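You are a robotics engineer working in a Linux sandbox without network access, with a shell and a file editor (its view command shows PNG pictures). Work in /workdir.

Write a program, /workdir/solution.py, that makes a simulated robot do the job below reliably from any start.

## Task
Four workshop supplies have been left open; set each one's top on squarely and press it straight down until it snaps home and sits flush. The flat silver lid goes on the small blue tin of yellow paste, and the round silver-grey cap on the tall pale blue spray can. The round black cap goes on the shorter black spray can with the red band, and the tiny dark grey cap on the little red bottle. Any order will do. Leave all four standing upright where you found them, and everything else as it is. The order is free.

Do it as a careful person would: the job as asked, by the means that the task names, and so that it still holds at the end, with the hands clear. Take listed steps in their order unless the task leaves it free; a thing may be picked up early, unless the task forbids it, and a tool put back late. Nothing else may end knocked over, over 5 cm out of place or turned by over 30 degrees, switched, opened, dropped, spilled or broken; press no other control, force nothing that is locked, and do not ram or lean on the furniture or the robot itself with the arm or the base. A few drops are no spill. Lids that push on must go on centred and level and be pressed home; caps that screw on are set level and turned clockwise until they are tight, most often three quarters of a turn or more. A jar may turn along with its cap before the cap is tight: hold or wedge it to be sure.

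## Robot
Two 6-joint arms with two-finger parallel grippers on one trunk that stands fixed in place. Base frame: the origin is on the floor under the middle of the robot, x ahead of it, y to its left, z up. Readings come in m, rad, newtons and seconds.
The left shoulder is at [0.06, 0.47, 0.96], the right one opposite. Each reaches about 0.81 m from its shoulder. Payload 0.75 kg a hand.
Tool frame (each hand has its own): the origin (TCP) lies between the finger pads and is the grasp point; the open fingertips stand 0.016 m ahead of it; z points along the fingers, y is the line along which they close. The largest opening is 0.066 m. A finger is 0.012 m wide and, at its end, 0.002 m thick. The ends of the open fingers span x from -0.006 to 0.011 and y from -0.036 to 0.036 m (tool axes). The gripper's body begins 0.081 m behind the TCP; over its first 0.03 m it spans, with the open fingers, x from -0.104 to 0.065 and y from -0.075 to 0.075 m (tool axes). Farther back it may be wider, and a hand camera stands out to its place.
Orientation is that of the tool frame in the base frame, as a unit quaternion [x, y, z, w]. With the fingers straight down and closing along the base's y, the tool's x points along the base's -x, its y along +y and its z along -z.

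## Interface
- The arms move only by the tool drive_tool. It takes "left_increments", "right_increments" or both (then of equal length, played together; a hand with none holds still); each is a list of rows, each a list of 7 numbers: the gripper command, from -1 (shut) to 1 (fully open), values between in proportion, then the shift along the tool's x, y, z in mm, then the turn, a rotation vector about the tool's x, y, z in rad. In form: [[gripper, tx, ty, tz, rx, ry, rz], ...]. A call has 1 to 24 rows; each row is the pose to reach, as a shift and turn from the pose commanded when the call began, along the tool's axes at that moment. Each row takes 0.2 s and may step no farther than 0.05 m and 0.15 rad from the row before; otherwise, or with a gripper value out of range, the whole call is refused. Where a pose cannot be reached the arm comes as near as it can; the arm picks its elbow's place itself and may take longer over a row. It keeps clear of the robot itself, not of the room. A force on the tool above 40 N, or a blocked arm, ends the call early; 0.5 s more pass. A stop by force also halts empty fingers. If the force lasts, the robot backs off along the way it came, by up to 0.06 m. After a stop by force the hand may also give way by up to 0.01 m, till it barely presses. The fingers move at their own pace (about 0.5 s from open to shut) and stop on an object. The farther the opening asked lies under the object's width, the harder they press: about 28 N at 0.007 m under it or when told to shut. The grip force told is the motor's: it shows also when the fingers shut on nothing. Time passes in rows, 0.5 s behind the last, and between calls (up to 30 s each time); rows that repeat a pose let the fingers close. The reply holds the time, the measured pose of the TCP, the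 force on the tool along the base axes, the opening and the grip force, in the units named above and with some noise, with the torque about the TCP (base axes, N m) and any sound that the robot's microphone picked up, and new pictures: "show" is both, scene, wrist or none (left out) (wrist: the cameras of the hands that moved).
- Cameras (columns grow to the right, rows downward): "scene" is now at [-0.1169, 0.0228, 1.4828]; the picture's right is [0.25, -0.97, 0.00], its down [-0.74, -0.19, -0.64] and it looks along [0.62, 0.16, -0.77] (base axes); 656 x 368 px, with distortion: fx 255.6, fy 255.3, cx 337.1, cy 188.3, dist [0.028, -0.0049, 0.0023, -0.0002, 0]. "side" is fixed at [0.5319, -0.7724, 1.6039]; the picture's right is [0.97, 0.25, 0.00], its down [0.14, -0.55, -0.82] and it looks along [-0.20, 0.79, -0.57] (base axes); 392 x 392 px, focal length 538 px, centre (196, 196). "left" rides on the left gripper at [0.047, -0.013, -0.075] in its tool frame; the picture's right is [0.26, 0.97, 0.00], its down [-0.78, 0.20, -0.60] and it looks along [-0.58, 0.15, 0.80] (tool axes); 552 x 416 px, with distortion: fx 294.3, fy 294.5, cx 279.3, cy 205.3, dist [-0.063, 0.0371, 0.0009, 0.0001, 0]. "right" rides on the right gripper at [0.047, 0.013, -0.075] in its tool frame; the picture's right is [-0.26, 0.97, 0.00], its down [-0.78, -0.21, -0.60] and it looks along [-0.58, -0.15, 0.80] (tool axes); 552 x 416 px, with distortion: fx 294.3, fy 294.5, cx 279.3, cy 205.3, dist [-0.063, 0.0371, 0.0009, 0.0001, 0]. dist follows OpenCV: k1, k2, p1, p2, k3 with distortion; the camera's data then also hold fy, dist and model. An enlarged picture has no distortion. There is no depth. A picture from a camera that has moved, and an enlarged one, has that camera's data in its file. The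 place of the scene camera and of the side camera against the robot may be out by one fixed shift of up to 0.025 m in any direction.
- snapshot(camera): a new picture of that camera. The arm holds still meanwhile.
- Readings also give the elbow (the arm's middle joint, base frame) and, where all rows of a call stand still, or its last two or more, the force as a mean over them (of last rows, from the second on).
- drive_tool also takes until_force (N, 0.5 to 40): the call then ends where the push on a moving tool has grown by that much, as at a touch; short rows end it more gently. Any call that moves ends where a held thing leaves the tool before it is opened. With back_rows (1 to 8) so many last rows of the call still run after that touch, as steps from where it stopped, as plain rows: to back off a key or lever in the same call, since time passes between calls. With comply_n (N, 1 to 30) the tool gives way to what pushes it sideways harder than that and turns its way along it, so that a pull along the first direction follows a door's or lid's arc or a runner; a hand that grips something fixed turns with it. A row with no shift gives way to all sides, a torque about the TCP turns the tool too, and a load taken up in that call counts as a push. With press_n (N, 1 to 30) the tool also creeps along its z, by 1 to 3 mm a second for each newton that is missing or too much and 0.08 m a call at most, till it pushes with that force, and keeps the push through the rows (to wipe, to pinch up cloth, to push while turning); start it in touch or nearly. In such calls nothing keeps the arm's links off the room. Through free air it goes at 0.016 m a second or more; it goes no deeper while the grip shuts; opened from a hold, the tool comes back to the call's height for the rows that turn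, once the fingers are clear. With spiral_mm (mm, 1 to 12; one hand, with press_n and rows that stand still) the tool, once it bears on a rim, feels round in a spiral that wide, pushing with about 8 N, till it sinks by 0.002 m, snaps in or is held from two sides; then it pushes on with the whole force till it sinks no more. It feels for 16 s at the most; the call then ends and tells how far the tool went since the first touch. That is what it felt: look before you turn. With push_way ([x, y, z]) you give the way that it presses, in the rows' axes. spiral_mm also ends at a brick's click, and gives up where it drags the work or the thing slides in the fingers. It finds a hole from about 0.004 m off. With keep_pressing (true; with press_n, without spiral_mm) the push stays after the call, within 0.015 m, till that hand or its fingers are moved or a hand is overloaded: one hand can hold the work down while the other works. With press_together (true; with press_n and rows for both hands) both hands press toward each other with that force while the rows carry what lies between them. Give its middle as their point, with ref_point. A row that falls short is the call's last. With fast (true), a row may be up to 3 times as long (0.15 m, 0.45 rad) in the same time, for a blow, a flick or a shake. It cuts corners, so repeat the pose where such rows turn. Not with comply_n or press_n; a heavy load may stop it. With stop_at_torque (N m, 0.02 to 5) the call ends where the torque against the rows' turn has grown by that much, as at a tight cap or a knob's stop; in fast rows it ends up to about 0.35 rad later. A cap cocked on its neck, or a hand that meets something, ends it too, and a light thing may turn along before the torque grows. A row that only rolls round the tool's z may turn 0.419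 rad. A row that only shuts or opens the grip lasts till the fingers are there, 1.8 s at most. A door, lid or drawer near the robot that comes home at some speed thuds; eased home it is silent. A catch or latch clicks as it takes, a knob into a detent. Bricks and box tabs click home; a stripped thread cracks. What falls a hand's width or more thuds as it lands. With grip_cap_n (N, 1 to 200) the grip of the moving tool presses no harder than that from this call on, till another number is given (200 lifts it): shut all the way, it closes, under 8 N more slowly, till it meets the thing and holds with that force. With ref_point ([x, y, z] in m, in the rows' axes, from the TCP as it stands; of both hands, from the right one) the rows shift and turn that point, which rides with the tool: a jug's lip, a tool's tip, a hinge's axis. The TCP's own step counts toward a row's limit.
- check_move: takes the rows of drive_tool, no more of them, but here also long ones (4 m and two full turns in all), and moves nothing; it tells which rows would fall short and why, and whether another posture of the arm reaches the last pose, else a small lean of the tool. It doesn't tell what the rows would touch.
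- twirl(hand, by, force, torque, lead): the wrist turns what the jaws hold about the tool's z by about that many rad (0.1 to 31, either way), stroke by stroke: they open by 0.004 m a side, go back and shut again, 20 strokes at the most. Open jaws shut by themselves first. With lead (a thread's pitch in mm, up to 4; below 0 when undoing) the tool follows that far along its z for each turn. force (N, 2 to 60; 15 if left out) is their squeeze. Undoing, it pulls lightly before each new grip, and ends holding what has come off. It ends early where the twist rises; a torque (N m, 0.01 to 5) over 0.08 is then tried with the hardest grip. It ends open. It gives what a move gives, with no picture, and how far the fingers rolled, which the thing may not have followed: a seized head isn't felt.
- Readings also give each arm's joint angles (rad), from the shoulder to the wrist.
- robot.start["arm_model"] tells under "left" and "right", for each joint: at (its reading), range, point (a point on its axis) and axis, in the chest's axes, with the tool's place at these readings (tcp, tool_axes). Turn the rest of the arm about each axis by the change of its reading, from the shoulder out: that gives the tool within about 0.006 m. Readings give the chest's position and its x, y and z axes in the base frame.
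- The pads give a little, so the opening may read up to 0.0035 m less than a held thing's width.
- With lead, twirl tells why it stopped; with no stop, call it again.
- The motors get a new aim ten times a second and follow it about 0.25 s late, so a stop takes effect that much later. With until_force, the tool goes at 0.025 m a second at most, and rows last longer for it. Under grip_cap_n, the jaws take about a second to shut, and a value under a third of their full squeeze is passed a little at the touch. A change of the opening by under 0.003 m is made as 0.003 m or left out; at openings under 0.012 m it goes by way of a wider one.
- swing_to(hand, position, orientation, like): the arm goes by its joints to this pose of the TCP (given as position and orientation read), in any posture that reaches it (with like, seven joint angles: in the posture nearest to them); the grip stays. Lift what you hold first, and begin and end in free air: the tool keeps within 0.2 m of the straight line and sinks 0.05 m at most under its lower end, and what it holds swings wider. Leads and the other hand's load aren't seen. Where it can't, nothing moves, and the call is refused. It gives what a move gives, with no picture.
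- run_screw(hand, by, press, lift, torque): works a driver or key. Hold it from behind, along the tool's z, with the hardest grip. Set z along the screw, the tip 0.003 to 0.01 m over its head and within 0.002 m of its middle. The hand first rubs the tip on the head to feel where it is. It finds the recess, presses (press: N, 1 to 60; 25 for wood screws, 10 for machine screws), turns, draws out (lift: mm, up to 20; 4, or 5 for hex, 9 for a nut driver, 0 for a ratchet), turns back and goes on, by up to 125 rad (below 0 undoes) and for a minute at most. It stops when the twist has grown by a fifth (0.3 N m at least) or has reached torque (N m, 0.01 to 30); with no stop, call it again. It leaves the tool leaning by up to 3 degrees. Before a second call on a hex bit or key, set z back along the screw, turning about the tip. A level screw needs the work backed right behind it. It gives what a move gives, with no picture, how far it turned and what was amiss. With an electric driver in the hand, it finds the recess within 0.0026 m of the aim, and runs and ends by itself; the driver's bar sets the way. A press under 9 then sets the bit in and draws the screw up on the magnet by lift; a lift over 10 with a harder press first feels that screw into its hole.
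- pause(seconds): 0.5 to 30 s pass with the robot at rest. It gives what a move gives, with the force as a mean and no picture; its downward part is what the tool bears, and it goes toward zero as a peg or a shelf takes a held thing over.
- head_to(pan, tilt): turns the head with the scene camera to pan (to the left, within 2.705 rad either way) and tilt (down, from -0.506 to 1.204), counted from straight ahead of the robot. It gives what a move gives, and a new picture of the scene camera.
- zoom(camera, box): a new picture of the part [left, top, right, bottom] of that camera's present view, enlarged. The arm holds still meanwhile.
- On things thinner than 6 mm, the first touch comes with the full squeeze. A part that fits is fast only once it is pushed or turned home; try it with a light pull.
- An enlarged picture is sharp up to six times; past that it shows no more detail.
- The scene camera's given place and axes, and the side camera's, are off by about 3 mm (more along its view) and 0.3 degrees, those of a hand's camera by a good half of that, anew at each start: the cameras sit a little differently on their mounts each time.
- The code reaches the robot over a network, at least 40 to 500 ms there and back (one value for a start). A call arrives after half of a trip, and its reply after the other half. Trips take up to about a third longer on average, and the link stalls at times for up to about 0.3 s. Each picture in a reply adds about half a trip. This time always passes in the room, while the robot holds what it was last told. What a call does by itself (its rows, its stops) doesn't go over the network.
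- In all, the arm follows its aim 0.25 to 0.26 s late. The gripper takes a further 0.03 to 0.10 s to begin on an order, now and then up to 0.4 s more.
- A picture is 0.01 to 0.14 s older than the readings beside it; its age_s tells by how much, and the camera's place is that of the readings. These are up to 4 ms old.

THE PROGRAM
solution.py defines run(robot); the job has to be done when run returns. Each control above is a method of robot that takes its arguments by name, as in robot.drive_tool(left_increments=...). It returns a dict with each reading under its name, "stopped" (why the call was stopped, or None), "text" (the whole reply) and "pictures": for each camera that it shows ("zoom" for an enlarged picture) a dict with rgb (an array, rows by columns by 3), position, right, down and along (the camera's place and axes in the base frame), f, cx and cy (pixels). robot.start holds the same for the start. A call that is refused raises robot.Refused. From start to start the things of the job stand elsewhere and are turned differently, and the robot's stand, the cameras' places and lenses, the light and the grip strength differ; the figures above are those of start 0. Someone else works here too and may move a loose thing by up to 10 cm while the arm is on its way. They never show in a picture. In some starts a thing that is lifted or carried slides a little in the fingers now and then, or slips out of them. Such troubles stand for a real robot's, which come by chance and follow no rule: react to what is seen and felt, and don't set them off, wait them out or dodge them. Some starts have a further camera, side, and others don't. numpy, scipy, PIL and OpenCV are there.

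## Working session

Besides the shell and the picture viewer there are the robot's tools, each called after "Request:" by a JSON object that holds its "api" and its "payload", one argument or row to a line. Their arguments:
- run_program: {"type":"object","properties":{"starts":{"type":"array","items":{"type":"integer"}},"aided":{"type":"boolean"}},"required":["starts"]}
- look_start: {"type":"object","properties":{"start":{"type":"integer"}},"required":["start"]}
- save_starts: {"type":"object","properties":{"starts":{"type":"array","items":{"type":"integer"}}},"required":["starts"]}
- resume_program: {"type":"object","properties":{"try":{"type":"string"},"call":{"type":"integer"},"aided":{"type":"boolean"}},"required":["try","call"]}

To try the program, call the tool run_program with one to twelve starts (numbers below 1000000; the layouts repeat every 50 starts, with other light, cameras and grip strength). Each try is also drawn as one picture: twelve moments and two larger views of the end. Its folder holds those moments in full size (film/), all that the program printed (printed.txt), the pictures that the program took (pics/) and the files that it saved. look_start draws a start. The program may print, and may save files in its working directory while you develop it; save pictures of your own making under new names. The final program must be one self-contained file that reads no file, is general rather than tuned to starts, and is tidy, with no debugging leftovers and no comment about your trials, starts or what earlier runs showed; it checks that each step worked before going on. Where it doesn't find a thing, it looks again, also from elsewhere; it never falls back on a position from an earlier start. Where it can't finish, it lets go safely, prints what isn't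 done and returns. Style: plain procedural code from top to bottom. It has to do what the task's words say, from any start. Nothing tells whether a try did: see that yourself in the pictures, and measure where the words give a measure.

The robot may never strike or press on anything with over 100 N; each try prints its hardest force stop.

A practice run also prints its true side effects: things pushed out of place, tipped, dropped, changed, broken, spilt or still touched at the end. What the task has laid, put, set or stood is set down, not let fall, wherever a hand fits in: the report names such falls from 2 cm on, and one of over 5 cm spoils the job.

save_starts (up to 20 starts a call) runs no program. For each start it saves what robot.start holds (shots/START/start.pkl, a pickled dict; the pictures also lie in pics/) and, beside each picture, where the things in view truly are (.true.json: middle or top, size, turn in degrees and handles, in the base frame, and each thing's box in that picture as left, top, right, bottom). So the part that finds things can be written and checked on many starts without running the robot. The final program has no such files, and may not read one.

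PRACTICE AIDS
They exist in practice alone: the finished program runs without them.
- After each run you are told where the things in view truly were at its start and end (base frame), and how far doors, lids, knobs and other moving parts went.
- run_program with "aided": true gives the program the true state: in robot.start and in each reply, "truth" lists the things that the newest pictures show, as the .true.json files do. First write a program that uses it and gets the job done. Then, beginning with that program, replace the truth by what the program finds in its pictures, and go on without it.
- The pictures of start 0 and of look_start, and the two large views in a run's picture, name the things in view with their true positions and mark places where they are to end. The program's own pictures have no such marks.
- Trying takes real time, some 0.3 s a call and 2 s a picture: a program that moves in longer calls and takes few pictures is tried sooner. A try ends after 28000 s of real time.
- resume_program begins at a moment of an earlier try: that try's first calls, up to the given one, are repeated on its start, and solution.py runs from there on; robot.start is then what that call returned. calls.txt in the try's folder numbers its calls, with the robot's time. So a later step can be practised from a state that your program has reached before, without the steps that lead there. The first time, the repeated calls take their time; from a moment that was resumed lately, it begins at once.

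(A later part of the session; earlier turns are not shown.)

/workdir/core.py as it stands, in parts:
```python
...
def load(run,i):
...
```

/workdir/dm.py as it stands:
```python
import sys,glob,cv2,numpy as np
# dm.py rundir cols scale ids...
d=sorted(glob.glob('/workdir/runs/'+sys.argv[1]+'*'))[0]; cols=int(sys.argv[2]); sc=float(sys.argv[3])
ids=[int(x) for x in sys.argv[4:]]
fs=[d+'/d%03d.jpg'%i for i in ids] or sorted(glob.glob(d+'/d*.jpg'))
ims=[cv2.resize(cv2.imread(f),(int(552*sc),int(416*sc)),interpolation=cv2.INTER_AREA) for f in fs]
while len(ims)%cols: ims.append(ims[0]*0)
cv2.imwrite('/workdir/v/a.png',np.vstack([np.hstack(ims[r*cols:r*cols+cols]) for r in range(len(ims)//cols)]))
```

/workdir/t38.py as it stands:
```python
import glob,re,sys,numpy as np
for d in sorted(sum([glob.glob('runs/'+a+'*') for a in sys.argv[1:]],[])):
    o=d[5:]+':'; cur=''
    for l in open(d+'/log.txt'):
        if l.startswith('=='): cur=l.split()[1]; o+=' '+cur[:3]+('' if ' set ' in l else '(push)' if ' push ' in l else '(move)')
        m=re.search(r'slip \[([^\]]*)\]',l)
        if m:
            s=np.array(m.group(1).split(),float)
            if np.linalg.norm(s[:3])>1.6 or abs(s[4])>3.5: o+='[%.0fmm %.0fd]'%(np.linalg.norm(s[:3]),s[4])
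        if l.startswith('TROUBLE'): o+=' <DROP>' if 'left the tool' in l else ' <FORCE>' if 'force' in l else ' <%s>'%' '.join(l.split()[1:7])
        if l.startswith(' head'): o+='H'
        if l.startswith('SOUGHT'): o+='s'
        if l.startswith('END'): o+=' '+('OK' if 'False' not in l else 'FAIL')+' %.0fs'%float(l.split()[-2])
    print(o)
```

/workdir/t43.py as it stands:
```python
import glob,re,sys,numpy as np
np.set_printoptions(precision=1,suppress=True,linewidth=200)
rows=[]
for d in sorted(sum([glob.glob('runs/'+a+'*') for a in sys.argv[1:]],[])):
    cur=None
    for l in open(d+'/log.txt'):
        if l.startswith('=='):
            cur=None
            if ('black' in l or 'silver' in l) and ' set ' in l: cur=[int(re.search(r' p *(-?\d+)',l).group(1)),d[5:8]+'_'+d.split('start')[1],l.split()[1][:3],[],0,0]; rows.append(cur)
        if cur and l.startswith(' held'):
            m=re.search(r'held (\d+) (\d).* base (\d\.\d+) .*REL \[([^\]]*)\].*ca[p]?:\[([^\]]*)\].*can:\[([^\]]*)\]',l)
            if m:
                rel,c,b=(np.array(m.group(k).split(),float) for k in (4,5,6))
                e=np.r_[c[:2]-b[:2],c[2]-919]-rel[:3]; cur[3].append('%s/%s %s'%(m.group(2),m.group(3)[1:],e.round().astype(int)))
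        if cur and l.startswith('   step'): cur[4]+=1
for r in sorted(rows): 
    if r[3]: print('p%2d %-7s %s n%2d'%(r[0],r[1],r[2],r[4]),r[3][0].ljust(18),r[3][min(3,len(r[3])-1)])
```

Request:
{"api": "run_program", "payload": {
  "starts": [200,201,202,203,204,206,208,210,211,212,215,216],
  "aided": true
}}

```text
start 200: the program ran to its end; ended at 655 s after 421 calls; force stops 0; side effects: none; picture: runs/034_start200/film.png
truly, at the start (base frame, m): flux tin middle [0.57, -0.15, 0.908], turned -27.0 degrees; zinc spray can middle [0.545, 0.05, 0.988], turned -21.0 degrees; glue activator can middle [0.497, 0.185, 0.972], turned -1.0 degrees; threadlock bottle middle [0.449, 0.407, 0.925], turned -53.0 degrees; glue activator can button middle [0.497, 0.185, 1.053], slid to -0.0 (shut 0.0, open 0.003); glue activator can cap middle [0.4, 0.168, 0.919], turned -90.0 degrees; zinc spray can button middle [0.545, 0.05, 1.086], slid to -0.0 (shut 0.0, open 0.003); threadlock cap middle [0.4, 0.278, 0.907], turned -90.0 degrees; zinc spray can cap middle [0.4, 0.048, 0.919], turned -90.0 degrees; flux tin lid middle [0.4, -0.072, 0.902], turned -90.0 degrees; aluminium block middle [0.66, -0.49, 0.915], turned -90.0 degrees
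truly, at the end (base frame, m): flux tin middle [0.57, -0.15, 0.908], turned -28.0 degrees; zinc spray can middle [0.545, 0.05, 0.988], turned -21.0 degrees; glue activator can middle [0.497, 0.185, 0.972], turned 0.0 degrees; threadlock bottle middle [0.45, 0.407, 0.925], turned -53.0 degrees; threadlock cap middle [0.45, 0.407, 0.947], turned -66.0 degrees; glue activator can cap middle [0.497, 0.185, 1.058], turned -85.0 degrees; glue activator can button middle [0.497, 0.185, 1.053], slid to -0.0 (shut 0.0, open 0.003)
truly, parts that move: glue activator can button slides from 0 (shut) to 3 (open) mm: -0 at the start, -0 to -0 on the way, -0 at the end; zinc spray can button slides from 0 (shut) to 3 (open) mm: -0 at the start, -0 to -0 on the way, -0 at the end; desk fan vanes turns from 0 (shut) to 180 (open) degrees: 0 at the start, 0 to 0 on the way, 0 at the end; desk fan speed dial turns from 0 (shut) to 120 (open) degrees: 0 at the start, 0 to 0 on the way, 0 at the end; kitchen scale tare button slides from 0 (shut) to 2 (open) mm: -0 at the start, -0 to -0 on the way, -0 at the end; top side bench drawer slides from 0 (shut) to 420 (open) mm: -0 at the start, -0 to -0 on the way, -0 at the end; middle side bench drawer slides from 0 (shut) to 420 (open) mm: 0 at the start, 0 to 0 on the way, 0 at the end
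The lid is fast on the tin.
The tiny cap is fast on the bottle.
The black cap is fast on the black can.
The silver cap is fast on the blue can.

start 201: the program ran to its end; ended at 872 s after 504 calls; force stops 0; side effects: none; picture: runs/034_start201/film.png
truly, at the start (base frame, m): flux tin middle [0.507, -0.168, 0.908], turned 22.0 degrees; zinc spray can middle [0.537, 0.068, 0.988], turned 180.0 degrees; glue activator can middle [0.626, 0.18, 0.972], turned 107.0 degrees; threadlock bottle middle [0.541, 0.248, 0.925], turned 96.0 degrees; zinc spray can button middle [0.537, 0.068, 1.086], slid to -0.0 (shut 0.0, open 0.003); glue activator can cap middle [0.466, 0.18, 0.919], turned -90.0 degrees; threadlock cap middle [0.466, 0.29, 0.907], turned -90.0 degrees; zinc spray can cap middle [0.466, 0.06, 0.919], turned -90.0 degrees; glue activator can button middle [0.626, 0.18, 1.053], slid to -0.0 (shut 0.0, open 0.003); flux tin lid middle [0.466, -0.06, 0.902], turned -90.0 degrees; cable scrap middle [0.622, -0.629, 0.904], turned -50.0 degrees
truly, at the end (base frame, m): flux tin middle [0.507, -0.167, 0.908], turned 23.0 degrees; zinc spray can middle [0.537, 0.068, 0.988], turned 180.0 degrees; glue activator can middle [0.627, 0.18, 0.972], turned 106.0 degrees; threadlock bottle middle [0.539, 0.247, 0.925], turned 96.0 degrees; threadlock cap middle [0.539, 0.247, 0.947], turned -97.0 degrees
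truly, parts that move: zinc spray can button slides from 0 (shut) to 3 (open) mm: -0 at the start, -0 to -0 on the way, -0 at the end; glue activator can button slides from 0 (shut) to 3 (open) mm: -0 at the start, -0 to -0 on the way, -0 at the end; desk fan vanes turns from 0 (shut) to 180 (open) degrees: 0 at the start, 0 to 0 on the way, 0 at the end; kitchen scale tare button slides from 0 (shut) to 2 (open) mm: -0 at the start, -0 to -0 on the way, -0 at the end; top side bench drawer slides from 0 (shut) to 420 (open) mm: -0 at the start, -0 to -0 on the way, -0 at the end; middle side bench drawer slides from 0 (shut) to 420 (open) mm: 0 at the start, 0 to 0 on the way, 0 at the end; spray bottle trigger turns from 0 (shut) to 20 (open) degrees: -0 at the start, -0 to -0 on the way, -0 at the end
Trouble: the tin does not show
The lid is fast on the tin.
The tiny cap is fast on the bottle.
The black cap is fast on the black can.
The silver cap is fast on the blue can.

start 202: the program ran to its end; ended at 632 s after 473 calls; force stops 0; side effects: none; picture: runs/034_start202/film.png
truly, at the start (base frame, m): flux tin middle [0.437, -0.04, 0.908], turned 19.0 degrees; zinc spray can middle [0.573, 0.191, 0.988], turned -134.0 degrees; glue activator can middle [0.587, 0.371, 0.972], turned 81.0 degrees; threadlock bottle middle [0.588, 0.303, 0.925], turned 66.0 degrees; glue activator can cap middle [0.447, 0.28, 0.919], turned -90.0 degrees; threadlock cap middle [0.447, 0.39, 0.907], turned -90.0 degrees; glue activator can button middle [0.587, 0.371, 1.053], slid to -0.0 (shut 0.0, open 0.003); zinc spray can button middle [0.573, 0.191, 1.086], slid to -0.0 (shut 0.0, open 0.003); zinc spray can cap middle [0.447, 0.16,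 0.919], turned -90.0 degrees; cable scrap middle [0.622, -0.529, 0.904], turned -50.0 degrees
truly, at the end (base frame, m): flux tin middle [0.41, -0.121, 0.908], turned 25.0 degrees; zinc spray can middle [0.574, 0.192, 0.988], turned -137.0 degrees; glue activator can middle [0.587, 0.371, 0.972], turned 81.0 degrees; threadlock bottle middle [0.588, 0.303, 0.925], turned 67.0 degrees; glue activator can cap middle [0.587, 0.371, 1.058], turned -75.0 degrees; zinc spray can cap middle [0.574, 0.192, 1.091], turned -171.0 degrees; zinc spray can button middle [0.574, 0.192, 1.086], slid to -0.0 (shut 0.0, open 0.003); threadlock cap middle [0.588, 0.303, 0.947], turned 53.0 degrees
truly, parts that move: glue activator can button slides from 0 (shut) to 3 (open) mm: -0 at the start, -0 to -0 on the way, -0 at the end; zinc spray can button slides from 0 (shut) to 3 (open) mm: -0 at the start, -0 to -0 on the way, -0 at the end; kitchen scale tare button slides from 0 (shut) to 2 (open) mm: -0 at the start, -0 to -0 on the way, -0 at the end; top side bench drawer slides from 0 (shut) to 420 (open) mm: 0 at the start, 0 to 0 on the way, 0 at the end; middle side bench drawer slides from 0 (shut) to 420 (open) mm: 0 at the start, 0 to 0 on the way, 0 at the end; spray bottle trigger turns from 0 (shut) to 20 (open) degrees: -0 at the start, -0 to -0 on the way, -0 at the end
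Trouble: the tin has been moved
Trouble: the right arm was stopped: stopped in row 3 (right hand): the held thing left the tool; the commanded pose is now the measured one
Trouble: the lid is not in the fingers
The lid is fast on the tin.
The tiny cap is fast on the bottle.
The black cap is fast on the black can.
The silver cap is fast on the blue can.

start 203: the program ran to its end; ended at 742 s after 436 calls; force stops 0; side effects: none; picture: runs/034_start203/film.png
truly, at the start (base frame, m): flux tin middle [0.633, -0.241, 0.908], turned -175.0 degrees; zinc spray can middle [0.575, -0.102, 0.988], turned 106.0 degrees; glue activator can middle [0.527, 0.053, 0.972], turned 8.0 degrees; threadlock bottle middle [0.421, 0.197, 0.925], turned -121.0 degrees; glue activator can button middle [0.527, 0.053, 1.053], slid to -0.0 (shut 0.0, open 0.003); threadlock cap middle [0.45, 0.091, 0.907], turned -90.0 degrees; glue activator can cap middle [0.45, -0.019, 0.919], turned -90.0 degrees; flux tin lid middle [0.45, -0.259, 0.902], turned -90.0 degrees; zinc spray can button middle [0.575, -0.102, 1.086], slid to -0.0 (shut 0.0, open 0.003); zinc spray can cap middle [0.45, -0.139, 0.919], turned -90.0 degrees
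truly, at the end (base frame, m): flux tin middle [0.632, -0.241, 0.908], turned -175.0 degrees; zinc spray can middle [0.575, -0.102, 0.988], turned 106.0 degrees; glue activator can middle [0.528, 0.051, 0.972], turned 8.0 degrees; threadlock bottle middle [0.422, 0.197, 0.925], turned -121.0 degrees; threadlock cap middle [0.422, 0.197, 0.947], turned -154.0 degrees
truly, parts that move: glue activator can button slides from 0 (shut) to 3 (open) mm: -0 at the start, -0 to -0 on the way, -0 at the end; zinc spray can button slides from 0 (shut) to 3 (open) mm: -0 at the start, -0 to -0 on the way, -0 at the end; desk fan vanes turns from 0 (shut) to 180 (open) degrees: 0 at the start, 0 to 0 on the way, 0 at the end; desk fan speed dial turns from 0 (shut) to 120 (open) degrees: 0 at the start, 0 to 0 on the way, 0 at the end; kitchen scale tare button slides from 0 (shut) to 2 (open) mm: -0 at the start, -0 to -0 on the way, -0 at the end; top side bench drawer slides from 0 (shut) to 420 (open) mm: -0 at the start, -0 to -0 on the way, -0 at the end; middle side bench drawer slides from 0 (shut) to 420 (open) mm: 0 at the start, 0 to 0 on the way, 0 at the end
The lid is fast on the tin.
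The tiny cap is fast on the bottle.
The black cap is fast on the black can.
The silver cap is fast on the blue can.

start 204: the program ran to its end; ended at 669 s after 429 calls; force stops 0; side effects: none; picture: runs/034_start204/film.png
truly, at the start (base frame, m): flux tin middle [0.571, -0.213, 0.908], turned 13.0 degrees; zinc spray can middle [0.602, -0.08, 0.988], turned 111.0 degrees; glue activator can middle [0.538, 0.015, 0.972], turned -152.0 degrees; threadlock bottle middle [0.468, 0.269, 0.925], turned 62.0 degrees; glue activator can cap middle [0.45, 0.079, 0.919], turned -90.0 degrees; zinc spray can cap middle [0.45, -0.041, 0.919], turned -90.0 degrees; glue activator can button middle [0.538, 0.015, 1.053], slid to -0.0 (shut 0.0, open 0.003); threadlock cap middle [0.45, 0.189, 0.907], turned -90.0 degrees; flux tin lid middle [0.45, -0.161, 0.902], turned -90.0 degrees; zinc spray can button middle [0.602, -0.08, 1.086], slid to -0.0 (shut 0.0, open 0.003)
truly, at the end (base frame, m): flux tin middle [0.571, -0.213, 0.908], turned 14.0 degrees; zinc spray can middle [0.602, -0.08, 0.988], turned 111.0 degrees; glue activator can middle [0.538, 0.015, 0.972], turned -152.0 degrees; threadlock bottle middle [0.468, 0.268, 0.925], turned 62.0 degrees; threadlock cap middle [0.468, 0.268, 0.947], turned -74.0 degrees
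truly, parts that move: glue activator can button slides from 0 (shut) to 3 (open) mm: -0 at the start, -0 to -0 on the way, -0 at the end; zinc spray can button slides from 0 (shut) to 3 (open) mm: -0 at the start, -0 to -0 on the way, -0 at the end; desk fan vanes turns from 0 (shut) to 180 (open) degrees: 0 at the start, 0 to 0 on the way, 0 at the end; kitchen scale tare button slides from 0 (shut) to 2 (open) mm: -0 at the start, -0 to -0 on the way, -0 at the end; top side bench drawer slides from 0 (shut) to 420 (open) mm: -0 at the start, -0 to -0 on the way, -0 at the end; middle side bench drawer slides from 0 (shut) to 420 (open) mm: 0 at the start, 0 to 0 on the way, 0 at the end
The lid is fast on the tin.
The tiny cap is fast on the bottle.
The black cap is fast on the black can.
The silver cap is fast on the blue can.

start 206: the program ran to its end; ended at 655 s after 390 calls; force stops 0; side effects: none; picture: runs/034_start206/film.png
truly, at the start (base frame, m): flux tin middle [0.456, -0.159, 0.908], turned -50.0 degrees; zinc spray can middle [0.524, 0.047, 0.988], turned -144.0 degrees; glue activator can middle [0.527, 0.262, 0.972], turned 138.0 degrees; threadlock bottle middle [0.376, 0.233, 0.925], turned -29.0 degrees; glue activator can button middle [0.527, 0.262, 1.053], slid to -0.0 (shut 0.0, open 0.003); glue activator can cap middle [0.4, 0.158, 0.919], turned -90.0 degrees; zinc spray can button middle [0.524, 0.047, 1.086], slid to -0.0 (shut 0.0, open 0.003); threadlock cap middle [0.4, 0.268, 0.907], turned -90.0 degrees; zinc spray can cap middle [0.4, 0.038, 0.919], turned -90.0 degrees; aluminium block middle [0.66, -0.44, 0.915], turned -90.0 degrees; flux tin lid middle [0.4, -0.082, 0.902], turned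 -90.0 degrees
truly, at the end (base frame, m): flux tin middle [0.457, -0.157, 0.908], turned -51.0 degrees; zinc spray can middle [0.525, 0.047, 0.988], turned -145.0 degrees; glue activator can middle [0.527, 0.262, 0.972], turned 137.0 degrees; threadlock bottle middle [0.375, 0.234, 0.925], turned -29.0 degrees; glue activator can cap middle [0.527, 0.262, 1.058], turned -172.0 degrees; glue activator can button middle [0.527, 0.262, 1.053], slid to -0.0 (shut 0.0, open 0.003); threadlock cap middle [0.375, 0.234, 0.947], turned 124.0 degrees
truly, parts that move: glue activator can button slides from 0 (shut) to 3 (open) mm: -0 at the start, -0 to -0 on the way, -0 at the end; zinc spray can button slides from 0 (shut) to 3 (open) mm: -0 at the start, -0 to -0 on the way, -0 at the end; desk fan vanes turns from 0 (shut) to 180 (open) degrees: 0 at the start, 0 to 0 on the way, 0 at the end; desk fan speed dial turns from 0 (shut) to 120 (open) degrees: 0 at the start, 0 to 0 on the way, 0 at the end; kitchen scale tare button slides from 0 (shut) to 2 (open) mm: -0 at the start, -0 to -0 on the way, -0 at the end; top side bench drawer slides from 0 (shut) to 420 (open) mm: -0 at the start, -0 to -0 on the way, -0 at the end; middle side bench drawer slides from 0 (shut) to 420 (open) mm: 0 at the start, 0 to 0 on the way, 0 at the end; spray bottle trigger turns from 0 (shut) to 20 (open) degrees: -0 at the start, -0 to -0 on the way, -0 at the end
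The lid is fast on the tin.
The tiny cap is fast on the bottle.
The black cap is fast on the black can.
The silver cap is fast on the blue can.

start 208: the program ran to its end; ended at 788 s after 489 calls; force stops 0; side effects: none; picture: runs/034_start208/film.png
truly, at the start (base frame, m): flux tin middle [0.475, -0.122, 0.908], turned 118.0 degrees; zinc spray can middle [0.562, 0.038, 0.988], turned 113.0 degrees; glue activator can middle [0.546, 0.126, 0.972], turned -94.0 degrees; threadlock bottle middle [0.407, 0.431, 0.925], turned -36.0 degrees; glue activator can cap middle [0.4, 0.247, 0.919], turned -90.0 degrees; threadlock cap middle [0.4, 0.357, 0.907], turned -90.0 degrees; zinc spray can cap middle [0.4, 0.127, 0.919], turned -90.0 degrees; glue activator can button middle [0.546, 0.126, 1.053], slid to -0.0 (shut 0.0, open 0.003); zinc spray can button middle [0.562, 0.038, 1.086], slid to -0.0 (shut 0.0, open 0.003); flux tin lid middle [0.4, 0.007, 0.902], turned -90.0 degrees; aluminium block middle [0.66, -0.44, 0.915], turned -90.0 degrees
truly, at the end (base frame, m): flux tin middle [0.475, -0.121, 0.908], turned 117.0 degrees; zinc spray can middle [0.562, 0.038, 0.988], turned 113.0 degrees; glue activator can middle [0.546, 0.126, 0.972], turned -94.0 degrees; threadlock bottle middle [0.408, 0.431, 0.925], turned -36.0 degrees; threadlock cap middle [0.408, 0.431, 0.947], turned -77.0 degrees
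truly, parts that move: glue activator can button slides from 0 (shut) to 3 (open) mm: -0 at the start, -0 to -0 on the way, -0 at the end; zinc spray can button slides from 0 (shut) to 3 (open) mm: -0 at the start, -0 to -0 on the way, -0 at the end; desk fan vanes turns from 0 (shut) to 180 (open) degrees: 0 at the start, 0 to 0 on the way, 0 at the end; desk fan speed dial turns from 0 (shut) to 120 (open) degrees: 0 at the start, 0 to 0 on the way, 0 at the end; kitchen scale tare button slides from 0 (shut) to 2 (open) mm: -0 at the start, -0 to -0 on the way, -0 at the end; top side bench drawer slides from 0 (shut) to 420 (open) mm: -0 at the start, -0 to -0 on the way, -0 at the end; middle side bench drawer slides from 0 (shut) to 420 (open) mm: 0 at the start, 0 to 0 on the way, 0 at the end; spray bottle trigger turns from 0 (shut) to 20 (open) degrees: -0 at the start, -0 to -0 on the way, -0 at the end
Trouble: the right arm was stopped: stopped in row 13 (right hand): the held thing left the tool; the commanded pose is now the measured one
Trouble: the lid lies off centre
The lid is fast on the tin.
The tiny cap is fast on the bottle.
The black cap is fast on the black can.
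The silver cap is fast on the blue can.

start 210: the program ran to its end; ended at 673 s after 432 calls; force stops 0; side effects: none; picture: runs/034_start210/film.png
truly, at the start (base frame, m): flux tin middle [0.477, 0.076, 0.908], turned 172.0 degrees; zinc spray can middle [0.58, 0.147, 0.988], turned 66.0 degrees; glue activator can middle [0.5, 0.288, 0.972], turned 84.0 degrees; threadlock bottle middle [0.398, 0.272, 0.925], turned -163.0 degrees; glue activator can button middle [0.5, 0.288, 1.053], slid to -0.0 (shut 0.0, open 0.003); glue activator can cap middle [0.4, 0.216, 0.919], turned -90.0 degrees; threadlock cap middle [0.4, 0.326, 0.907], turned -90.0 degrees; zinc spray can button middle [0.58, 0.147, 1.086], slid to -0.0 (shut 0.0, open 0.003); zinc spray can cap middle [0.4, 0.096, 0.919], turned -90.0 degrees; aluminium block middle [0.66, -0.44, 0.915], turned -90.0 degrees; flux tin lid middle [0.4, -0.024, 0.902], turned -90.0 degrees
truly, at the end (base frame, m): flux tin middle [0.479, 0.075, 0.908], turned 171.0 degrees; zinc spray can middle [0.58, 0.147, 0.988], turned 66.0 degrees; glue activator can middle [0.501, 0.288, 0.972], turned 84.0 degrees; threadlock bottle middle [0.399, 0.272, 0.925], turned -164.0 degrees; glue activator can cap middle [0.501, 0.288, 1.058], turned 145.0 degrees; threadlock cap middle [0.399, 0.272, 0.947], turned 34.0 degrees
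truly, parts that move: glue activator can button slides from 0 (shut) to 3 (open) mm: -0 at the start, -0 to -0 on the way, -0 at the end; zinc spray can button slides from 0 (shut) to 3 (open) mm: -0 at the start, -0 to -0 on the way, -0 at the end; desk fan vanes turns from 0 (shut) to 180 (open) degrees: 0 at the start, 0 to 0 on the way, 0 at the end; desk fan speed dial turns from 0 (shut) to 120 (open) degrees: 0 at the start, 0 to 0 on the way, 0 at the end; kitchen scale tare button slides from 0 (shut) to 2 (open) mm: -0 at the start, -0 to -0 on the way, -0 at the end; top side bench drawer slides from 0 (shut) to 420 (open) mm: -0 at the start, -0 to -0 on the way, -0 at the end; middle side bench drawer slides from 0 (shut) to 420 (open) mm: 0 at the start, 0 to 0 on the way, 0 at the end; spray bottle trigger turns from 0 (shut) to 20 (open) degrees: -0 at the start, -0 to -0 on the way, -0 at the end
Trouble: the left arm was stopped: stopped in row 14 (left hand): the held thing left the tool; the commanded pose is now the measured one
The lid is fast on the tin.
The tiny cap is fast on the bottle.
The black cap is fast on the black can.
The silver cap is fast on the blue can.

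start 211: the program ran to its end; ended at 581 s after 406 calls; force stops 0; side effects: none; picture: runs/034_start211/film.png
truly, at the start (base frame, m): flux tin middle [0.547, -0.109, 0.908], turned 161.0 degrees; zinc spray can middle [0.57, 0.008, 0.988], turned -81.0 degrees; glue activator can middle [0.561, 0.114, 0.972], turned -44.0 degrees; threadlock bottle middle [0.522, 0.316, 0.925], turned -116.0 degrees; glue activator can cap middle [0.4, 0.06, 0.919], turned -90.0 degrees; threadlock cap middle [0.4, 0.17, 0.907], turned -90.0 degrees; glue activator can button middle [0.561, 0.114, 1.053], slid to -0.0 (shut 0.0, open 0.003); zinc spray can button middle [0.57, 0.008, 1.086], slid to -0.0 (shut 0.0, open 0.003); zinc spray can cap middle [0.4, -0.06, 0.919], turned -90.0 degrees; flux tin lid middle [0.4, -0.18, 0.902], turned -90.0 degrees
truly, at the end (base frame, m): flux tin middle [0.548, -0.109, 0.908], turned 161.0 degrees; zinc spray can middle [0.57, 0.008, 0.988], turned -81.0 degrees; glue activator can middle [0.561, 0.114, 0.972], turned -44.0 degrees; threadlock bottle middle [0.522, 0.315, 0.925], turned -116.0 degrees; threadlock cap middle [0.522, 0.315, 0.947], turned 155.0 degrees
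truly, parts that move: glue activator can button slides from 0 (shut) to 3 (open) mm: -0 at the start, -0 to -0 on the way, -0 at the end; zinc spray can button slides from 0 (shut) to 3 (open) mm: -0 at the start, -0 to -0 on the way, -0 at the end; desk fan vanes turns from 0 (shut) to 180 (open) degrees: 0 at the start, 0 to 0 on the way, 0 at the end; desk fan speed dial turns from 0 (shut) to 120 (open) degrees: 0 at the start, 0 to 0 on the way, 0 at the end; kitchen scale tare button slides from 0 (shut) to 2 (open) mm: -0 at the start, -0 to -0 on the way, -0 at the end; top side bench drawer slides from 0 (shut) to 420 (open) mm: -0 at the start, -0 to -0 on the way, -0 at the end; middle side bench drawer slides from 0 (shut) to 420 (open) mm: 0 at the start, 0 to 0 on the way, 0 at the end; spray bottle trigger turns from 0 (shut) to 20 (open) degrees: -0 at the start, -0 to -0 on the way, -0 at the end
The lid is fast on the tin.
The tiny cap is fast on the bottle.
The black cap is fast on the black can.
The silver cap is fast on the blue can.

start 212: the program ran to its end; ended at 708 s after 425 calls; force stops 0; side effects: none; picture: runs/034_start212/film.png
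truly, at the start (base frame, m): flux tin middle [0.42, -0.334, 0.908], turned -2.0 degrees; zinc spray can middle [0.561, -0.12, 0.988], turned -114.0 degrees; glue activator can middle [0.558, 0.114, 0.972], turned 147.0 degrees; threadlock bottle middle [0.457, 0.201, 0.925], turned 160.0 degrees; zinc spray can cap middle [0.4, -0.084, 0.919], turned -90.0 degrees; zinc spray can button middle [0.561, -0.12, 1.086], slid to -0.0 (shut 0.0, open 0.003); glue activator can cap middle [0.4, 0.036, 0.919], turned -90.0 degrees; threadlock cap middle [0.4, 0.146, 0.907], turned -90.0 degrees; glue activator can button middle [0.558, 0.114, 1.053], slid to -0.0 (shut 0.0, open 0.003); flux tin lid middle [0.4, -0.204, 0.902], turned -90.0 degrees
truly, at the end (base frame, m): flux tin middle [0.419, -0.334, 0.908], turned -2.0 degrees; zinc spray can middle [0.561, -0.12, 0.988], turned -114.0 degrees; glue activator can middle [0.558, 0.113, 0.972], turned 147.0 degrees; threadlock bottle middle [0.458, 0.201, 0.925], turned 160.0 degrees; flux tin lid middle [0.419, -0.334, 0.92], turned -1.0 degrees; threadlock cap middle [0.458, 0.201, 0.947], turned -82.0 degrees
truly, parts that move: zinc spray can button slides from 0 (shut) to 3 (open) mm: -0 at the start, -0 to -0 on the way, -0 at the end; glue activator can button slides from 0 (shut) to 3 (open) mm: -0 at the start, -0 to -0 on the way, -0 at the end; desk fan vanes turns from 0 (shut) to 180 (open) degrees: 0 at the start, 0 to 0 on the way, 0 at the end; desk fan speed dial turns from 0 (shut) to 120 (open) degrees: 0 at the start, 0 to 0 on the way, 0 at the end; kitchen scale tare button slides from 0 (shut) to 2 (open) mm: -0 at the start, -0 to -0 on the way, -0 at the end; top side bench drawer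 slides from 0 (shut) to 420 (open) mm: -0 at the start, -0 to -0 on the way, -0 at the end; middle side bench drawer slides from 0 (shut) to 420 (open) mm: 0 at the start, 0 to 0 on the way, 0 at the end
The lid is fast on the tin.
The tiny cap is fast on the bottle.
The black cap is fast on the black can.
The silver cap is fast on the blue can.

start 215: the program ran to its end; ended at 682 s after 435 calls; force stops 0; side effects: none; picture: runs/034_start215/film.png
truly, at the start (base frame, m): flux tin middle [0.372, -0.147, 0.908], turned 82.0 degrees; zinc spray can middle [0.561, 0.005, 0.988], turned -104.0 degrees; glue activator can middle [0.472, 0.263, 0.972], turned -99.0 degrees; threadlock bottle middle [0.615, 0.319, 0.925], turned 135.0 degrees; glue activator can button middle [0.472, 0.263, 1.053], slid to -0.0 (shut 0.0, open 0.003); glue activator can cap middle [0.4, 0.164, 0.919], turned -90.0 degrees; threadlock cap middle [0.4, 0.274, 0.907], turned -90.0 degrees; zinc spray can cap middle [0.4, 0.044, 0.919], turned -90.0 degrees; zinc spray can button middle [0.561, 0.005, 1.086], slid to -0.0 (shut 0.0, open 0.003); flux tin lid middle [0.4, -0.076, 0.902], turned -90.0 degrees; aluminium block middle [0.66, -0.39, 0.915], turned -90.0 degrees
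truly, at the end (base frame, m): flux tin middle [0.372, -0.148, 0.908], turned 82.0 degrees; zinc spray can middle [0.561, 0.005, 0.988], turned -105.0 degrees; glue activator can middle [0.473, 0.263, 0.972], turned -99.0 degrees; threadlock bottle middle [0.615, 0.319, 0.925], turned 135.0 degrees; glue activator can cap middle [0.473, 0.263, 1.058], turned -75.0 degrees; glue activator can button middle [0.473, 0.263, 1.053], slid to -0.0 (shut 0.0, open 0.003); flux tin lid middle [0.372, -0.148, 0.92], turned 82.0 degrees; threadlock cap middle [0.615, 0.319, 0.947], turned -41.0 degrees
truly, parts that move: glue activator can button slides from 0 (shut) to 3 (open) mm: -0 at the start, -0 to -0 on the way, -0 at the end; zinc spray can button slides from 0 (shut) to 3 (open) mm: -0 at the start, -0 to -0 on the way, -0 at the end; desk fan vanes turns from 0 (shut) to 180 (open) degrees: 0 at the start, 0 to 0 on the way, 0 at the end; desk fan speed dial turns from 0 (shut) to 120 (open) degrees: 0 at the start, 0 to 0 on the way, 0 at the end; kitchen scale tare button slides from 0 (shut) to 2 (open) mm: -0 at the start, -0 to -0 on the way, -0 at the end; top side bench drawer slides from 0 (shut) to 420 (open) mm: -0 at the start, -0 to -0 on the way, -0 at the end; middle side bench drawer slides from 0 (shut) to 420 (open) mm: 0 at the start, 0 to 0 on the way, 0 at the end
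The lid is fast on the tin.
The tiny cap is fast on the bottle.
The black cap is fast on the black can.
The silver cap is fast on the blue can.

start 216: the program ran to its end; ended at 655 s after 380 calls; force stops 0; side effects: none; picture: runs/034_start216/film.png
truly, at the start (base frame, m): flux tin middle [0.434, -0.131, 0.908], turned -26.0 degrees; zinc spray can middle [0.587, 0.097, 0.988], turned -91.0 degrees; glue activator can middle [0.477, 0.266, 0.972], turned -172.0 degrees; threadlock bottle middle [0.407, 0.462, 0.925], turned 9.0 degrees; glue activator can button middle [0.477, 0.266, 1.053], slid to -0.0 (shut 0.0, open 0.003); threadlock cap middle [0.4, 0.32, 0.907], turned -90.0 degrees; glue activator can cap middle [0.4, 0.21, 0.919], turned -90.0 degrees; zinc spray can cap middle [0.4, 0.09, 0.919], turned -90.0 degrees; zinc spray can button middle [0.587, 0.097, 1.086], slid to -0.0 (shut 0.0, open 0.003); aluminium block middle [0.66, -0.44, 0.915], turned -90.0 degrees
truly, at the end (base frame, m): flux tin middle [0.434, -0.131, 0.908], turned -26.0 degrees; zinc spray can middle [0.587, 0.097, 0.988], turned -91.0 degrees; glue activator can middle [0.477, 0.266, 0.972], turned -172.0 degrees; threadlock bottle middle [0.408, 0.462, 0.925], turned 9.0 degrees; threadlock cap middle [0.408, 0.462, 0.947], turned -174.0 degrees; glue activator can cap middle [0.477, 0.266, 1.058], turned 174.0 degrees; glue activator can button middle [0.477, 0.266, 1.053], slid to -0.0 (shut 0.0, open 0.003)
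truly, parts that move: glue activator can button slides from 0 (shut) to 3 (open) mm: -0 at the start, -0 to -0 on the way, -0 at the end; zinc spray can button slides from 0 (shut) to 3 (open) mm: -0 at the start, -0 to -0 on the way, -0 at the end; desk fan vanes turns from 0 (shut) to 180 (open) degrees: 0 at the start, 0 to 0 on the way, 0 at the end; desk fan speed dial turns from 0 (shut) to 120 (open) degrees: 0 at the start, 0 to 0 on the way, 0 at the end; kitchen scale tare button slides from 0 (shut) to 2 (open) mm: -0 at the start, -0 to -0 on the way, -0 at the end; top side bench drawer slides from 0 (shut) to 420 (open) mm: -0 at the start, -0 to -0 on the way, -0 at the end; middle side bench drawer slides from 0 (shut) to 420 (open) mm: 0 at the start, 0 to 0 on the way, 0 at the end; spray bottle trigger turns from 0 (shut) to 20 (open) degrees: -0 at the start, -0 to -0 on the way, -0 at the end
The lid is fast on the tin.
The tiny cap is fast on the bottle.
The black cap is fast on the black can.
The silver cap is fast on the blue can.
```

```bash
cd /workdir; python t38.py 034; python t43.py 034 | tail -30; for s in 202 201; do echo; grep -v '^   step\|^ look' runs/034_start$s/log.txt | cut -c1-250 | awk '/== tiny/{exit} {print}'; done
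```

```text
034_start200: lid tin bla silH OK 651s
034_start201: lidH <the tin does not show 173.40> lid tin bla silH OK 867s
034_start202: lidH <the tin has been moved 131.50> <the lid is not in the> lid tinH bla silH OK 631s
034_start203: lid tin bla sil OK 737s
034_start204: lid tin bla sil[2mm 2d] OK 666s
034_start206: lid tin bla[3mm -8d] silH OK 651s
034_start208: lid <DROP> lid(push) <the lid lies off centre 199.70> lid tin bla silH OK 784s
034_start210: lid[2mm -0d] <DROP> lid tin bla sil OK 670s
034_start211: lid tin bla silH OK 579s
034_start212: lid tin bla silH OK 704s
034_start215:s lids tin bla sil OK 678s
034_start216: lid tin bla silH OK 650s
p27 034_200 bla n16 1/.87 [0 0 0]      1/.83 [1 0 0]
p30 034_202 bla n15 1/.75 [ 0  0 -1]   1/.83 [1 0 0]
p30 034_206 bla n15 1/.81 [-2  0  0]   1/.82 [2 0 0]
p30 034_210 bla n16 1/.80 [0 0 0]      1/.82 [1 0 0]
p30 034_215 bla n12 1/.81 [0 0 0]      1/.84 [1 0 0]
p30 034_216 bla n 8 1/.78 [0 0 1]      1/.78 [1 0 0]
p39 034_208 bla n19 1/.82 [0 0 1]      1/.84 [ 0 -1  0]
p42 034_202 sil n10 0/.00 [ 3  0 -2]   0/.00 [ 4  0 -2]
p42 034_211 bla n10 1/.83 [1 0 0]      1/.85 [1 0 0]
p42 034_212 bla n23 0/.84 [1 0 1]      1/.82 [ 1 -1 -1]
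p45 034_201 bla n20 0/.84 [ 1 -1  0]   0/.86 [ 2 -2  0]
p45 034_203 bla n16 1/.77 [ 1 -1  0]   1/.77 [ 1 -1  0]
p45 034_210 sil n16 0/.69 [ 2 -1 -1]   0/.74 [2 0 0]
p45 034_212 sil n24 1/.61 [ 0  0 -1]   1/.66 [1 1 0]
p48 034_201 sil n18 0/.64 [ 0  0 -1]   1/.61 [ 2 -1  0]
p51 034_200 sil n21 0/.56 [ 1 -1 -1]   0/.53 [ 2 -2 -1]
p51 034_203 sil n11 1/.68 [0 0 0]      1/.58 [1 0 0]
p51 034_204 bla n19 0/.70 [ 1 -1  0]   1/.78 [ 2 -1  0]
p51 034_206 sil n21 0/.58 [ 1 -1 -1]   1/.65 [ 1 -1  0]
p57 034_204 sil n21 0/.80 [ 1  0 -1]   0/.00 [ 2  1 -1]
p57 034_208 sil n22 0/.54 [ 2 -1 -1]   0/.00 [ 2 -1 -1]
p57 034_216 sil n12 0/.42 [ 1 -1  0]   0/.00 [ 2 -1  0]
p60 034_211 sil n14 0/.59 [ 1 -1  0]   0/.37 [ 2 -1 -1]
p60 034_215 sil n10 0/.88 [ 0 -1 -1]   0/.00 [ 2 -1 -1]

  calibrated 5
  calibrated 5
FOUND 1 bluan:0.69 | blaan:0.63 | tinin:0.98 | botle:0.65 | silap:0.80 | blaap:0.85 | lidid:0.93 | tinap:0.90 |
== lid set r  0 p 33 r  0 h  89 c 0.3 t 65
 route 1.00 n9 legs3
 off [ 0.1  0.6 -0.4  0.   0.7  0. ] F [4.6 4.8 4.8]
 held 5 1 0.88 0.88 slip [ 0.3 -0.3 -0.1 -0.   0.1 -0.1] base REL [10.5 79.6  0.1 -0.   0.  70.9] sw [ 0. -0.] gap 40.8 lid:[446  39 903] t0 y-90.0 tin:[ 410 -121  908] t0 y25.0
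 held 6 1 0.89 0.89 slip [ 0.   0.  -0.1 -0.1  0.   0. ] base REL [11.1 79.1 25.4 -0.4 -0.2 70.8] sw [0. 0.] gap 40.8 lid:[447  39 928] t0 y-90.0 tin:[ 410 -121  908] t0 y25.0
 setting c0.0 h19 r0
 route 0.81 n45 legs3
 held 7 1 0.92 0.92 slip [ 0.2  0.  -0.1 -0.   0.1  0. ] base 0.14 [ 5.3  4.3  0.   0.   0.  -1. ] REL [ 0.6 -0.2 38.9 -0.1 -0.1 -0. ] sw [0. 0.] gap 40.8 lid:[438 -40 941] t0 y-161.0 tin:[ 410 -121  908] t0 y25.0
 head | [ 408.6 -127.1  900. ]
TROUBLE the tin has been moved 131.50 [0.066, 0.0408]
   EVENT 136.70 None stopped in row 3 (right hand): the held thing left the tool; the commanded pose is now the measured one
FOUND 8 bluan:0.69 :0.69 | blaan:0.63 :0.63 | tinin:0.98 :0.98 | botle:0.65 :0.65 | silap:0.80 :0.80 | blaap:0.85 :0.85 | tinap:0.89 :0.89 |
 lost 9 0.00 lid:[436 -42 902] t0 y-161.0
TROUBLE the lid is not in the fingers 150.50 [0.066, 0.0]
FOUND 10 lidid:0.95 :0.95 ^:0.02 | bluan:0.70 :0.70 | blaan:0.63 :0.63 | tinin:0.98 :0.98 | botle:0.65 :0.65 | silap:0.80 :0.80 | blaap:0.85 :0.85 | tinap:0.89 :0.89 |
== lid set r  0 p  6 r  0 h  19 c 1.5 t 166
 route 0.92 n10 legs2
 off [ 0.2  0.1 -0.1 -0.5  0.5  0. ] F [-19.2 -20.5  -3.5]
 held 14 1 0.89 0.89 slip [-0.6 -0.2 -0.1  0.   0.1 -0.1] base REL [28.1 80.1  0.3  0.1  0.1 -5.9] sw [-0.  0.] gap 40.8 lid:[437 -41 902] t0 y-161.0 tin:[ 410 -121  908] t0 y25.0
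 held 15 1 0.89 0.89 slip [-0.  -0.   0.1 -0.  -0.  -0. ] base REL [27.2 78.2 24.5 -0.  -0.1 -6.1] sw [-0. -0.] gap 40.8 lid:[436 -43 927] t0 y-161.0 tin:[ 410 -121  908] t0 y25.0
 setting c0.0 h25 r0
 route 0.51 n21 legs2
 held 16 1 0.88 0.88 slip [-0.  -0.   0.1 -0.  -0.1 -0. ] base 0.00 [ 0.  0. -0.  0.  0.  0.] REL [ 0.6  0.7 37.4  0.1  0.1  0. ] sw [-0. -0.] gap 40.8 lid:[ 410 -121  940] t0 y-155.0 tin:[ 410 -121  908] t0 y25.0
 held 17 1 0.88 0.88 slip [-0.  -0.   0.1 -0.  -0.1 -0. ] base 0.00 [ 0.  0. -0.  0.  0.  0.] REL [ 0.1  0.2 33.4  0.1 -0.   0.1] sw [-0. -0.] gap 40.8 lid:[ 410 -121  936] t0 y-155.0 tin:[ 410 -121  908] t0 y25.0
 held 18 1 0.88 0.88 slip [-0. -0.  0. -0. -0.  0.] base 0.00 [ 0.  0. -0.  0.  0.  0.] REL [-1.1  0.2 22.7  0.5 -0.1 -0.2] sw [ 0. -0.] gap 40.8 lid:[ 409 -121  925] t1 y-155.0 tin:[ 410 -121  908] t0 y25.0
   EVENT 253.00 snap None
 end 19 True lid:[ 410 -121  920] t0 y-155.0 tin:[ 410 -121  908] t0 y25.0
FOUND 20 lidid:0.68 ^:0.94 ^:0.94 | bluan:0.70 :0.70 | blaan:0.63 :0.63 | botle:0.65 :0.65 | silap:0.80 :0.80 | blaap:0.84 :0.84 | tinap:0.89 :0.89 |

  calibrated 5
  calibrated 5
FOUND 1 bluan:0.67 | blaan:0.66 | tinin:0.98 | botle:0.80 | silap:0.80 | blaap:0.84 | lidid:0.93 | tinap:0.81 |
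== lid set r  0 p 18 r  0 h  90 c 0.0 t 82
 route 0.88 n9 legs3
 off [-0.3 -0.5  0.1  0.1 -1.2  0.1] F [19.4 15.8  1.8]
 held 5 1 0.95 0.95 slip [-0.1 -0.1 -0.3  0.1 -0.2  0. ] base REL [-41.8 107.7   0.3  -0.1  -0.2  67.5] sw [0. 0.] gap 40.7 lid:[466 -60 903] t0 y-90.0 tin:[ 507 -168  908] t0 y22.0
 held 6 1 0.94 0.94 slip [ 0.1  0.  -0.1  0.   0.1  0. ] base REL [-43.4 107.1  16.5   0.6   0.3  67.4] sw [0. 0.] gap 40.7 lid:[464 -61 919] t1 y-90.0 tin:[ 507 -168  908] t0 y22.0
 setting c0.0 h23 r0
 route 0.60 n18 legs3
 held 7 1 0.93 0.93 slip [-0.  -0.  -0.1  0.   0.1  0. ] base 0.50 [-0.4 -1.3 -0.   0.   0.  -3.1] REL [ 0.   1.5 40.5  0.1  0.   3.1] sw [0. 0.] gap 40.7 lid:[ 507 -168  942] t0 y-158.0 tin:[ 507 -168  908] t0 y22.0
 head !| [ 504.4 -167.6  900. ]
TROUBLE the tin does not show 173.40 [0.0659, 0.0407]
FOUND 8 bluan:0.68 :0.68 | blaan:0.65 :0.65 | tinin:0.65 :0.40 !| botle:0.80 :0.79 | silap:0.82 :0.82 | blaap:0.82 :0.82 | tinap:0.82 :0.82 |
 held 9 1 0.93 0.93 slip [ 0.  0. -0. -0.  0.  0.] base REL [ 1.8  0.8 52.8 -0.6 -0.7  2.8] sw [0. 0.] gap 40.7 lid:[ 509 -168  955] t1 y-158.0 tin:[ 507 -168  908] t0 y22.0
 route 0.50 n13 legs1 spot [ 570. -240.  900.] 25.00
 held 10 1 0.93 0.93 slip [ 0. -0.  0.  0. -0.  0.] base REL [ 63.3 -72.2  12.4   0.9   0.6   5.3] sw [ 0. -0.] gap 40.7 lid:[ 570 -241  914] t1 y-155.0 tin:[ 507 -168  908] t0 y22.0
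FOUND 11 lidid:0.94 :0.94 ^:0.00 | bluan:0.68 :0.68 | blaan:0.66 :0.66 | tinin:0.98 :0.98 | botle:0.80 :0.79 | silap:0.80 :0.80 | blaap:0.82 :0.82 | tinap:0.80 :0.80 |
== lid set r  0 p 12 r  0 h  25 c 0.1 t 232
 route 0.77 n10 legs3
 off [-0.9 -0.9 -1.  -0.9  0.9 -0. ] F [-6.2 -2.6  1.5]
 held 15 1 0.92 0.92 slip [-0.4 -0.2 -0.3  0.1  0.2 -0.1] base REL [ 65.7 -76.3   0.5   0.1   0.2   2.5] sw [0. 0.] gap 40.7 lid:[ 572 -244  903] t0 y-155.0 tin:[ 507 -168  908] t0 y22.0
 held 16 1 0.92 0.92 slip [ 0.  -0.  -0.1  0.   0.1  0. ] base REL [ 64.5 -75.8  20.5   0.5   0.2   2.4] sw [0. 0.] gap 40.7 lid:[ 571 -244  922] t1 y-155.0 tin:[ 507 -168  908] t0 y22.0
 setting c0.0 h23 r0
 route 0.46 n35 legs2
 held 17 1 0.92 0.92 slip [ 0.  0. -0.  0. -0.  0.] base 0.98 [-0.1 -0.1 -0.   0.  -0.  -0.1] REL [-0.5 -0.5 41.3 -0.1  0.3  0.3] sw [0. 0.] gap 40.7 lid:[ 507 -168  944] t0 y-157.0 tin:[ 507 -168  908] t0 y22.0
 held 18 1 0.92 0.92 slip [ 0.  0. -0.  0.  0.  0.] base 0.00 [ 0.  0.  0. -0.  0. -0.] REL [ 0.   0.5 31.7  0.5 -0.1 -0.3] sw [0. 0.] gap 40.7 lid:[ 507 -167  934] t0 y-158.0 tin:[ 507 -168  908] t0 y22.0
 held 19 1 0.92 0.92 slip [ 0. -0. -0.  0.  0. -0.] base 0.00 [ 0.  0.  0. -0.  0. -0.] REL [-0.3  0.6 24.9 -0.5 -0.3  0.3] sw [0. 0.] gap 40.7 lid:[ 507 -167  927] t1 y-157.0 tin:[ 507 -168  908] t0 y22.0
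   EVENT 361.70 snap None
 end 20 True lid:[ 507 -167  920] t0 y-157.0 tin:[ 507 -167  908] t0 y23.0
FOUND 21 lidid:0.68 ^:0.91 ^:0.91 | bluan:0.70 :0.69 | blaan:0.66 :0.66 | botle:0.80 :0.79 | silap:0.80 :0.80 | blaap:0.83 :0.83 | tinap:0.81 :0.81 |
```

```bash
cd /workdir && python - <<'EOF'
import pickle,numpy as np
for i in range(1,8):
    r=pickle.load(open('runs/034_start202/d%03d.pkl'%i,'rb'))
    print(i,{n:np.round(np.array(t['centre'])*1000).astype(int).tolist() for n,t in r['truth'].items() if n in('tin','lid')}, r['picture'].get('read',np.eye(4))[:3,3].round(3))
EOF
sed -n 30,50p runs/034_start202/calls.txt; grep -v '^   step\|^ look' runs/034_start208/log.txt | cut -c1-230 | awk '/== tiny/{exit} {print}'; python dm.py 034_start201 3 0.9 7 8 17
```

```text
1 {'tin': [437, -40, 908]} [0. 0. 0.]
2 {'tin': [410, -121, 908], 'lid': [447, 40, 902]} [0.451 0.035 0.95 ]
3 {'tin': [410, -121, 908], 'lid': [447, 40, 902]} [0.45  0.036 0.942]
4 {'tin': [410, -121, 908], 'lid': [447, 40, 902]} [0.451 0.036 0.936]
5 {'tin': [410, -121, 908], 'lid': [446, 39, 903]} [0.45  0.035 0.931]
6 {'tin': [410, -121, 908], 'lid': [447, 39, 928]} [0.45  0.035 0.956]
7 {'tin': [410, -121, 908], 'lid': [438, -40, 941]} [ 0.433 -0.043  0.959]
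30 53.1 s drive_tool
31 57.5 s drive_tool
32 58.3 s drive_tool
33 63.9 s drive_tool
34 65.0 s head_to
35 65.1 s zoom
36 65.2 s zoom
37 65.3 s zoom
38 65.4 s zoom
39 65.5 s zoom
40 65.5 s zoom
41 65.6 s zoom
42 65.7 s zoom
43 85.0 s drive_tool
44 89.4 s drive_tool
45 90.9 s drive_tool
46 91.7 s drive_tool
47 92.2 s zoom
48 93.9 s drive_tool
49 94.8 s drive_tool
50 95.8 s drive_tool
  calibrated 5
  calibrated 5
FOUND 1 bluan:0.66 | blaan:0.64 | tinin:0.98 | botle:0.82 | silap:0.81 | blaap:0.86 | lidid:0.97 | tinap:0.91 |
== lid set r  0 p 21 r  0 h  90 c 0.1 t 74
 route 0.93 n19 legs3
 off [ 1.5  0.6  1.3 -0.5 -0.3 -0.2] F [-14.2 -18.6  -3. ]
 held 5 1 0.93 0.93 slip [-0.4 -0.2 -0.5  0.3 -0.  -0.1] base REL [-73.2 129.5   0.4  -0.3  -0.  -28.3] sw [0. 0.] gap 40.7 lid:[402   7 903] t1 y-90.0 tin:[ 475 -122  908] t0 y118.0
 held 6 1 0.92 0.92 slip [ 0.   0.  -0.1  0.1  0.1 -0. ] base REL [-74.6 128.7  25.1  -0.2   0.2 -28.1] sw [0. 0.] gap 40.7 lid:[400   7 928] t0 y-90.0 tin:[ 475 -122  908] t0 y118.0
 setting c0.0 h118 r0
   EVENT 154.70 None stopped in row 13 (right hand): the held thing left the tool; the commanded pose is now the measured one
TROUBLE the right arm was stopped: stopped in row 13 (right hand): the held thing left the tool; the commanded pose is now the measured one 154.70 [0.0661, 0.0]
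FOUND 7 lidid:0.70 :0.30 ^:0.94 | bluan:0.63 :0.63 | blaan:0.62 :0.62 | botle:0.81 :0.81 | silap:0.80 :0.80 | blaap:0.87 :0.87 | tinap:0.91 :0.91 |
== lid push r  0 p 18 r  0 h  40 c 0.1 t 170
 lies [-5.  14.6 17.3 -0.   0.  -2.9]
TROUBLE the lid lies off centre 199.70 [0.0661, 0.0556]
FOUND 9 lidid:0.70 ^:0.94 ^:0.94 | bluan:0.63 :0.63 | blaan:0.62 :0.62 | botle:0.80 :0.80 | silap:0.80 :0.80 | blaap:0.87 :0.87 | tinap:0.91 :0.91 |
== lid set r  0 p 33 r  0 h 115 c 0.3 t 214
 route 0.87 n19 legs3
 off [ 0.2  0.3  0.5 -0.4  0.4  0.5] F [-4.8 -2.7  1.9]
 held 13 1 0.93 0.93 slip [ 0.1 -0.2 -0.   0.   0.2 -0. ] base REL [-4.6 14.6 17.3 -0.1  0.2 -2.8] sw [-0. -0.] gap 40.7 lid:[ 470 -107  919] t0 y-65.0 tin:[ 475 -122  908] t0 y118.0
 held 14 1 0.93 0.93 slip [-0.  0.  0. -0. -0.  0.] base REL [-6.2 13.5 33.8  0.   0.4 -2.7] sw [-0. -0.] gap 40.7 lid:[ 468 -108  936] t0 y-65.0 tin:[ 475 -122  908] t0 y118.0
 setting c0.0 h118 r0
 route 0.17 n1 legs1
 held 15 1 0.92 0.92 slip [ 0.  0.  0. -0. -0.  0.] base 0.97 [-0.  -0.1  0.1 -0.  -0.  -0.2] REL [ 0.5 -0.9 36.4  0.7  0.1 -0.1] sw [-0. -0.] gap 40.7 lid:[ 475 -122  938] t1 y-62.0 tin:[ 475 -122  908] t0 y118.0
 held 16 1 0.92 0.92 slip [-0. -0. -0. -0.  0. -0.] base 0.98 [ 0.1 -0.  -0.2  0.   0.   0.2] REL [ 0.6  0.4 34.5 -0.4 -0.7 -0.5] sw [0. 0.] gap 40.7 lid:[ 475 -121  937] t1 y-62.0 tin:[ 475 -122  908] t0 y118.0
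 held 17 1 0.93 0.93 slip [ 0. -0.  0. -0.  0. -0.] base 0.34 [-2.2 -0.7  0.   0.  -0.   1.9] REL [-0.1 -0.3 24.5 -0.8  0.4 -0.4] sw [-0. -0.] gap 40.7 lid:[ 475 -122  926] t1 y-62.0 tin:[ 474 -121  908] t0 y117.0
   EVENT 335.70 snap None
 end 18 True lid:[ 475 -121  920] t0 y-61.0 tin:[ 475 -121  908] t0 y117.0
FOUND 19 lidid:0.69 ^:0.95 ^:0.95 | bluan:0.64 :0.64 | blaan:0.62 :0.62 | botle:0.81 :0.81 | silap:0.80 :0.80 | blaap:0.87 :0.87 | tinap:0.91 :0.91 |
```

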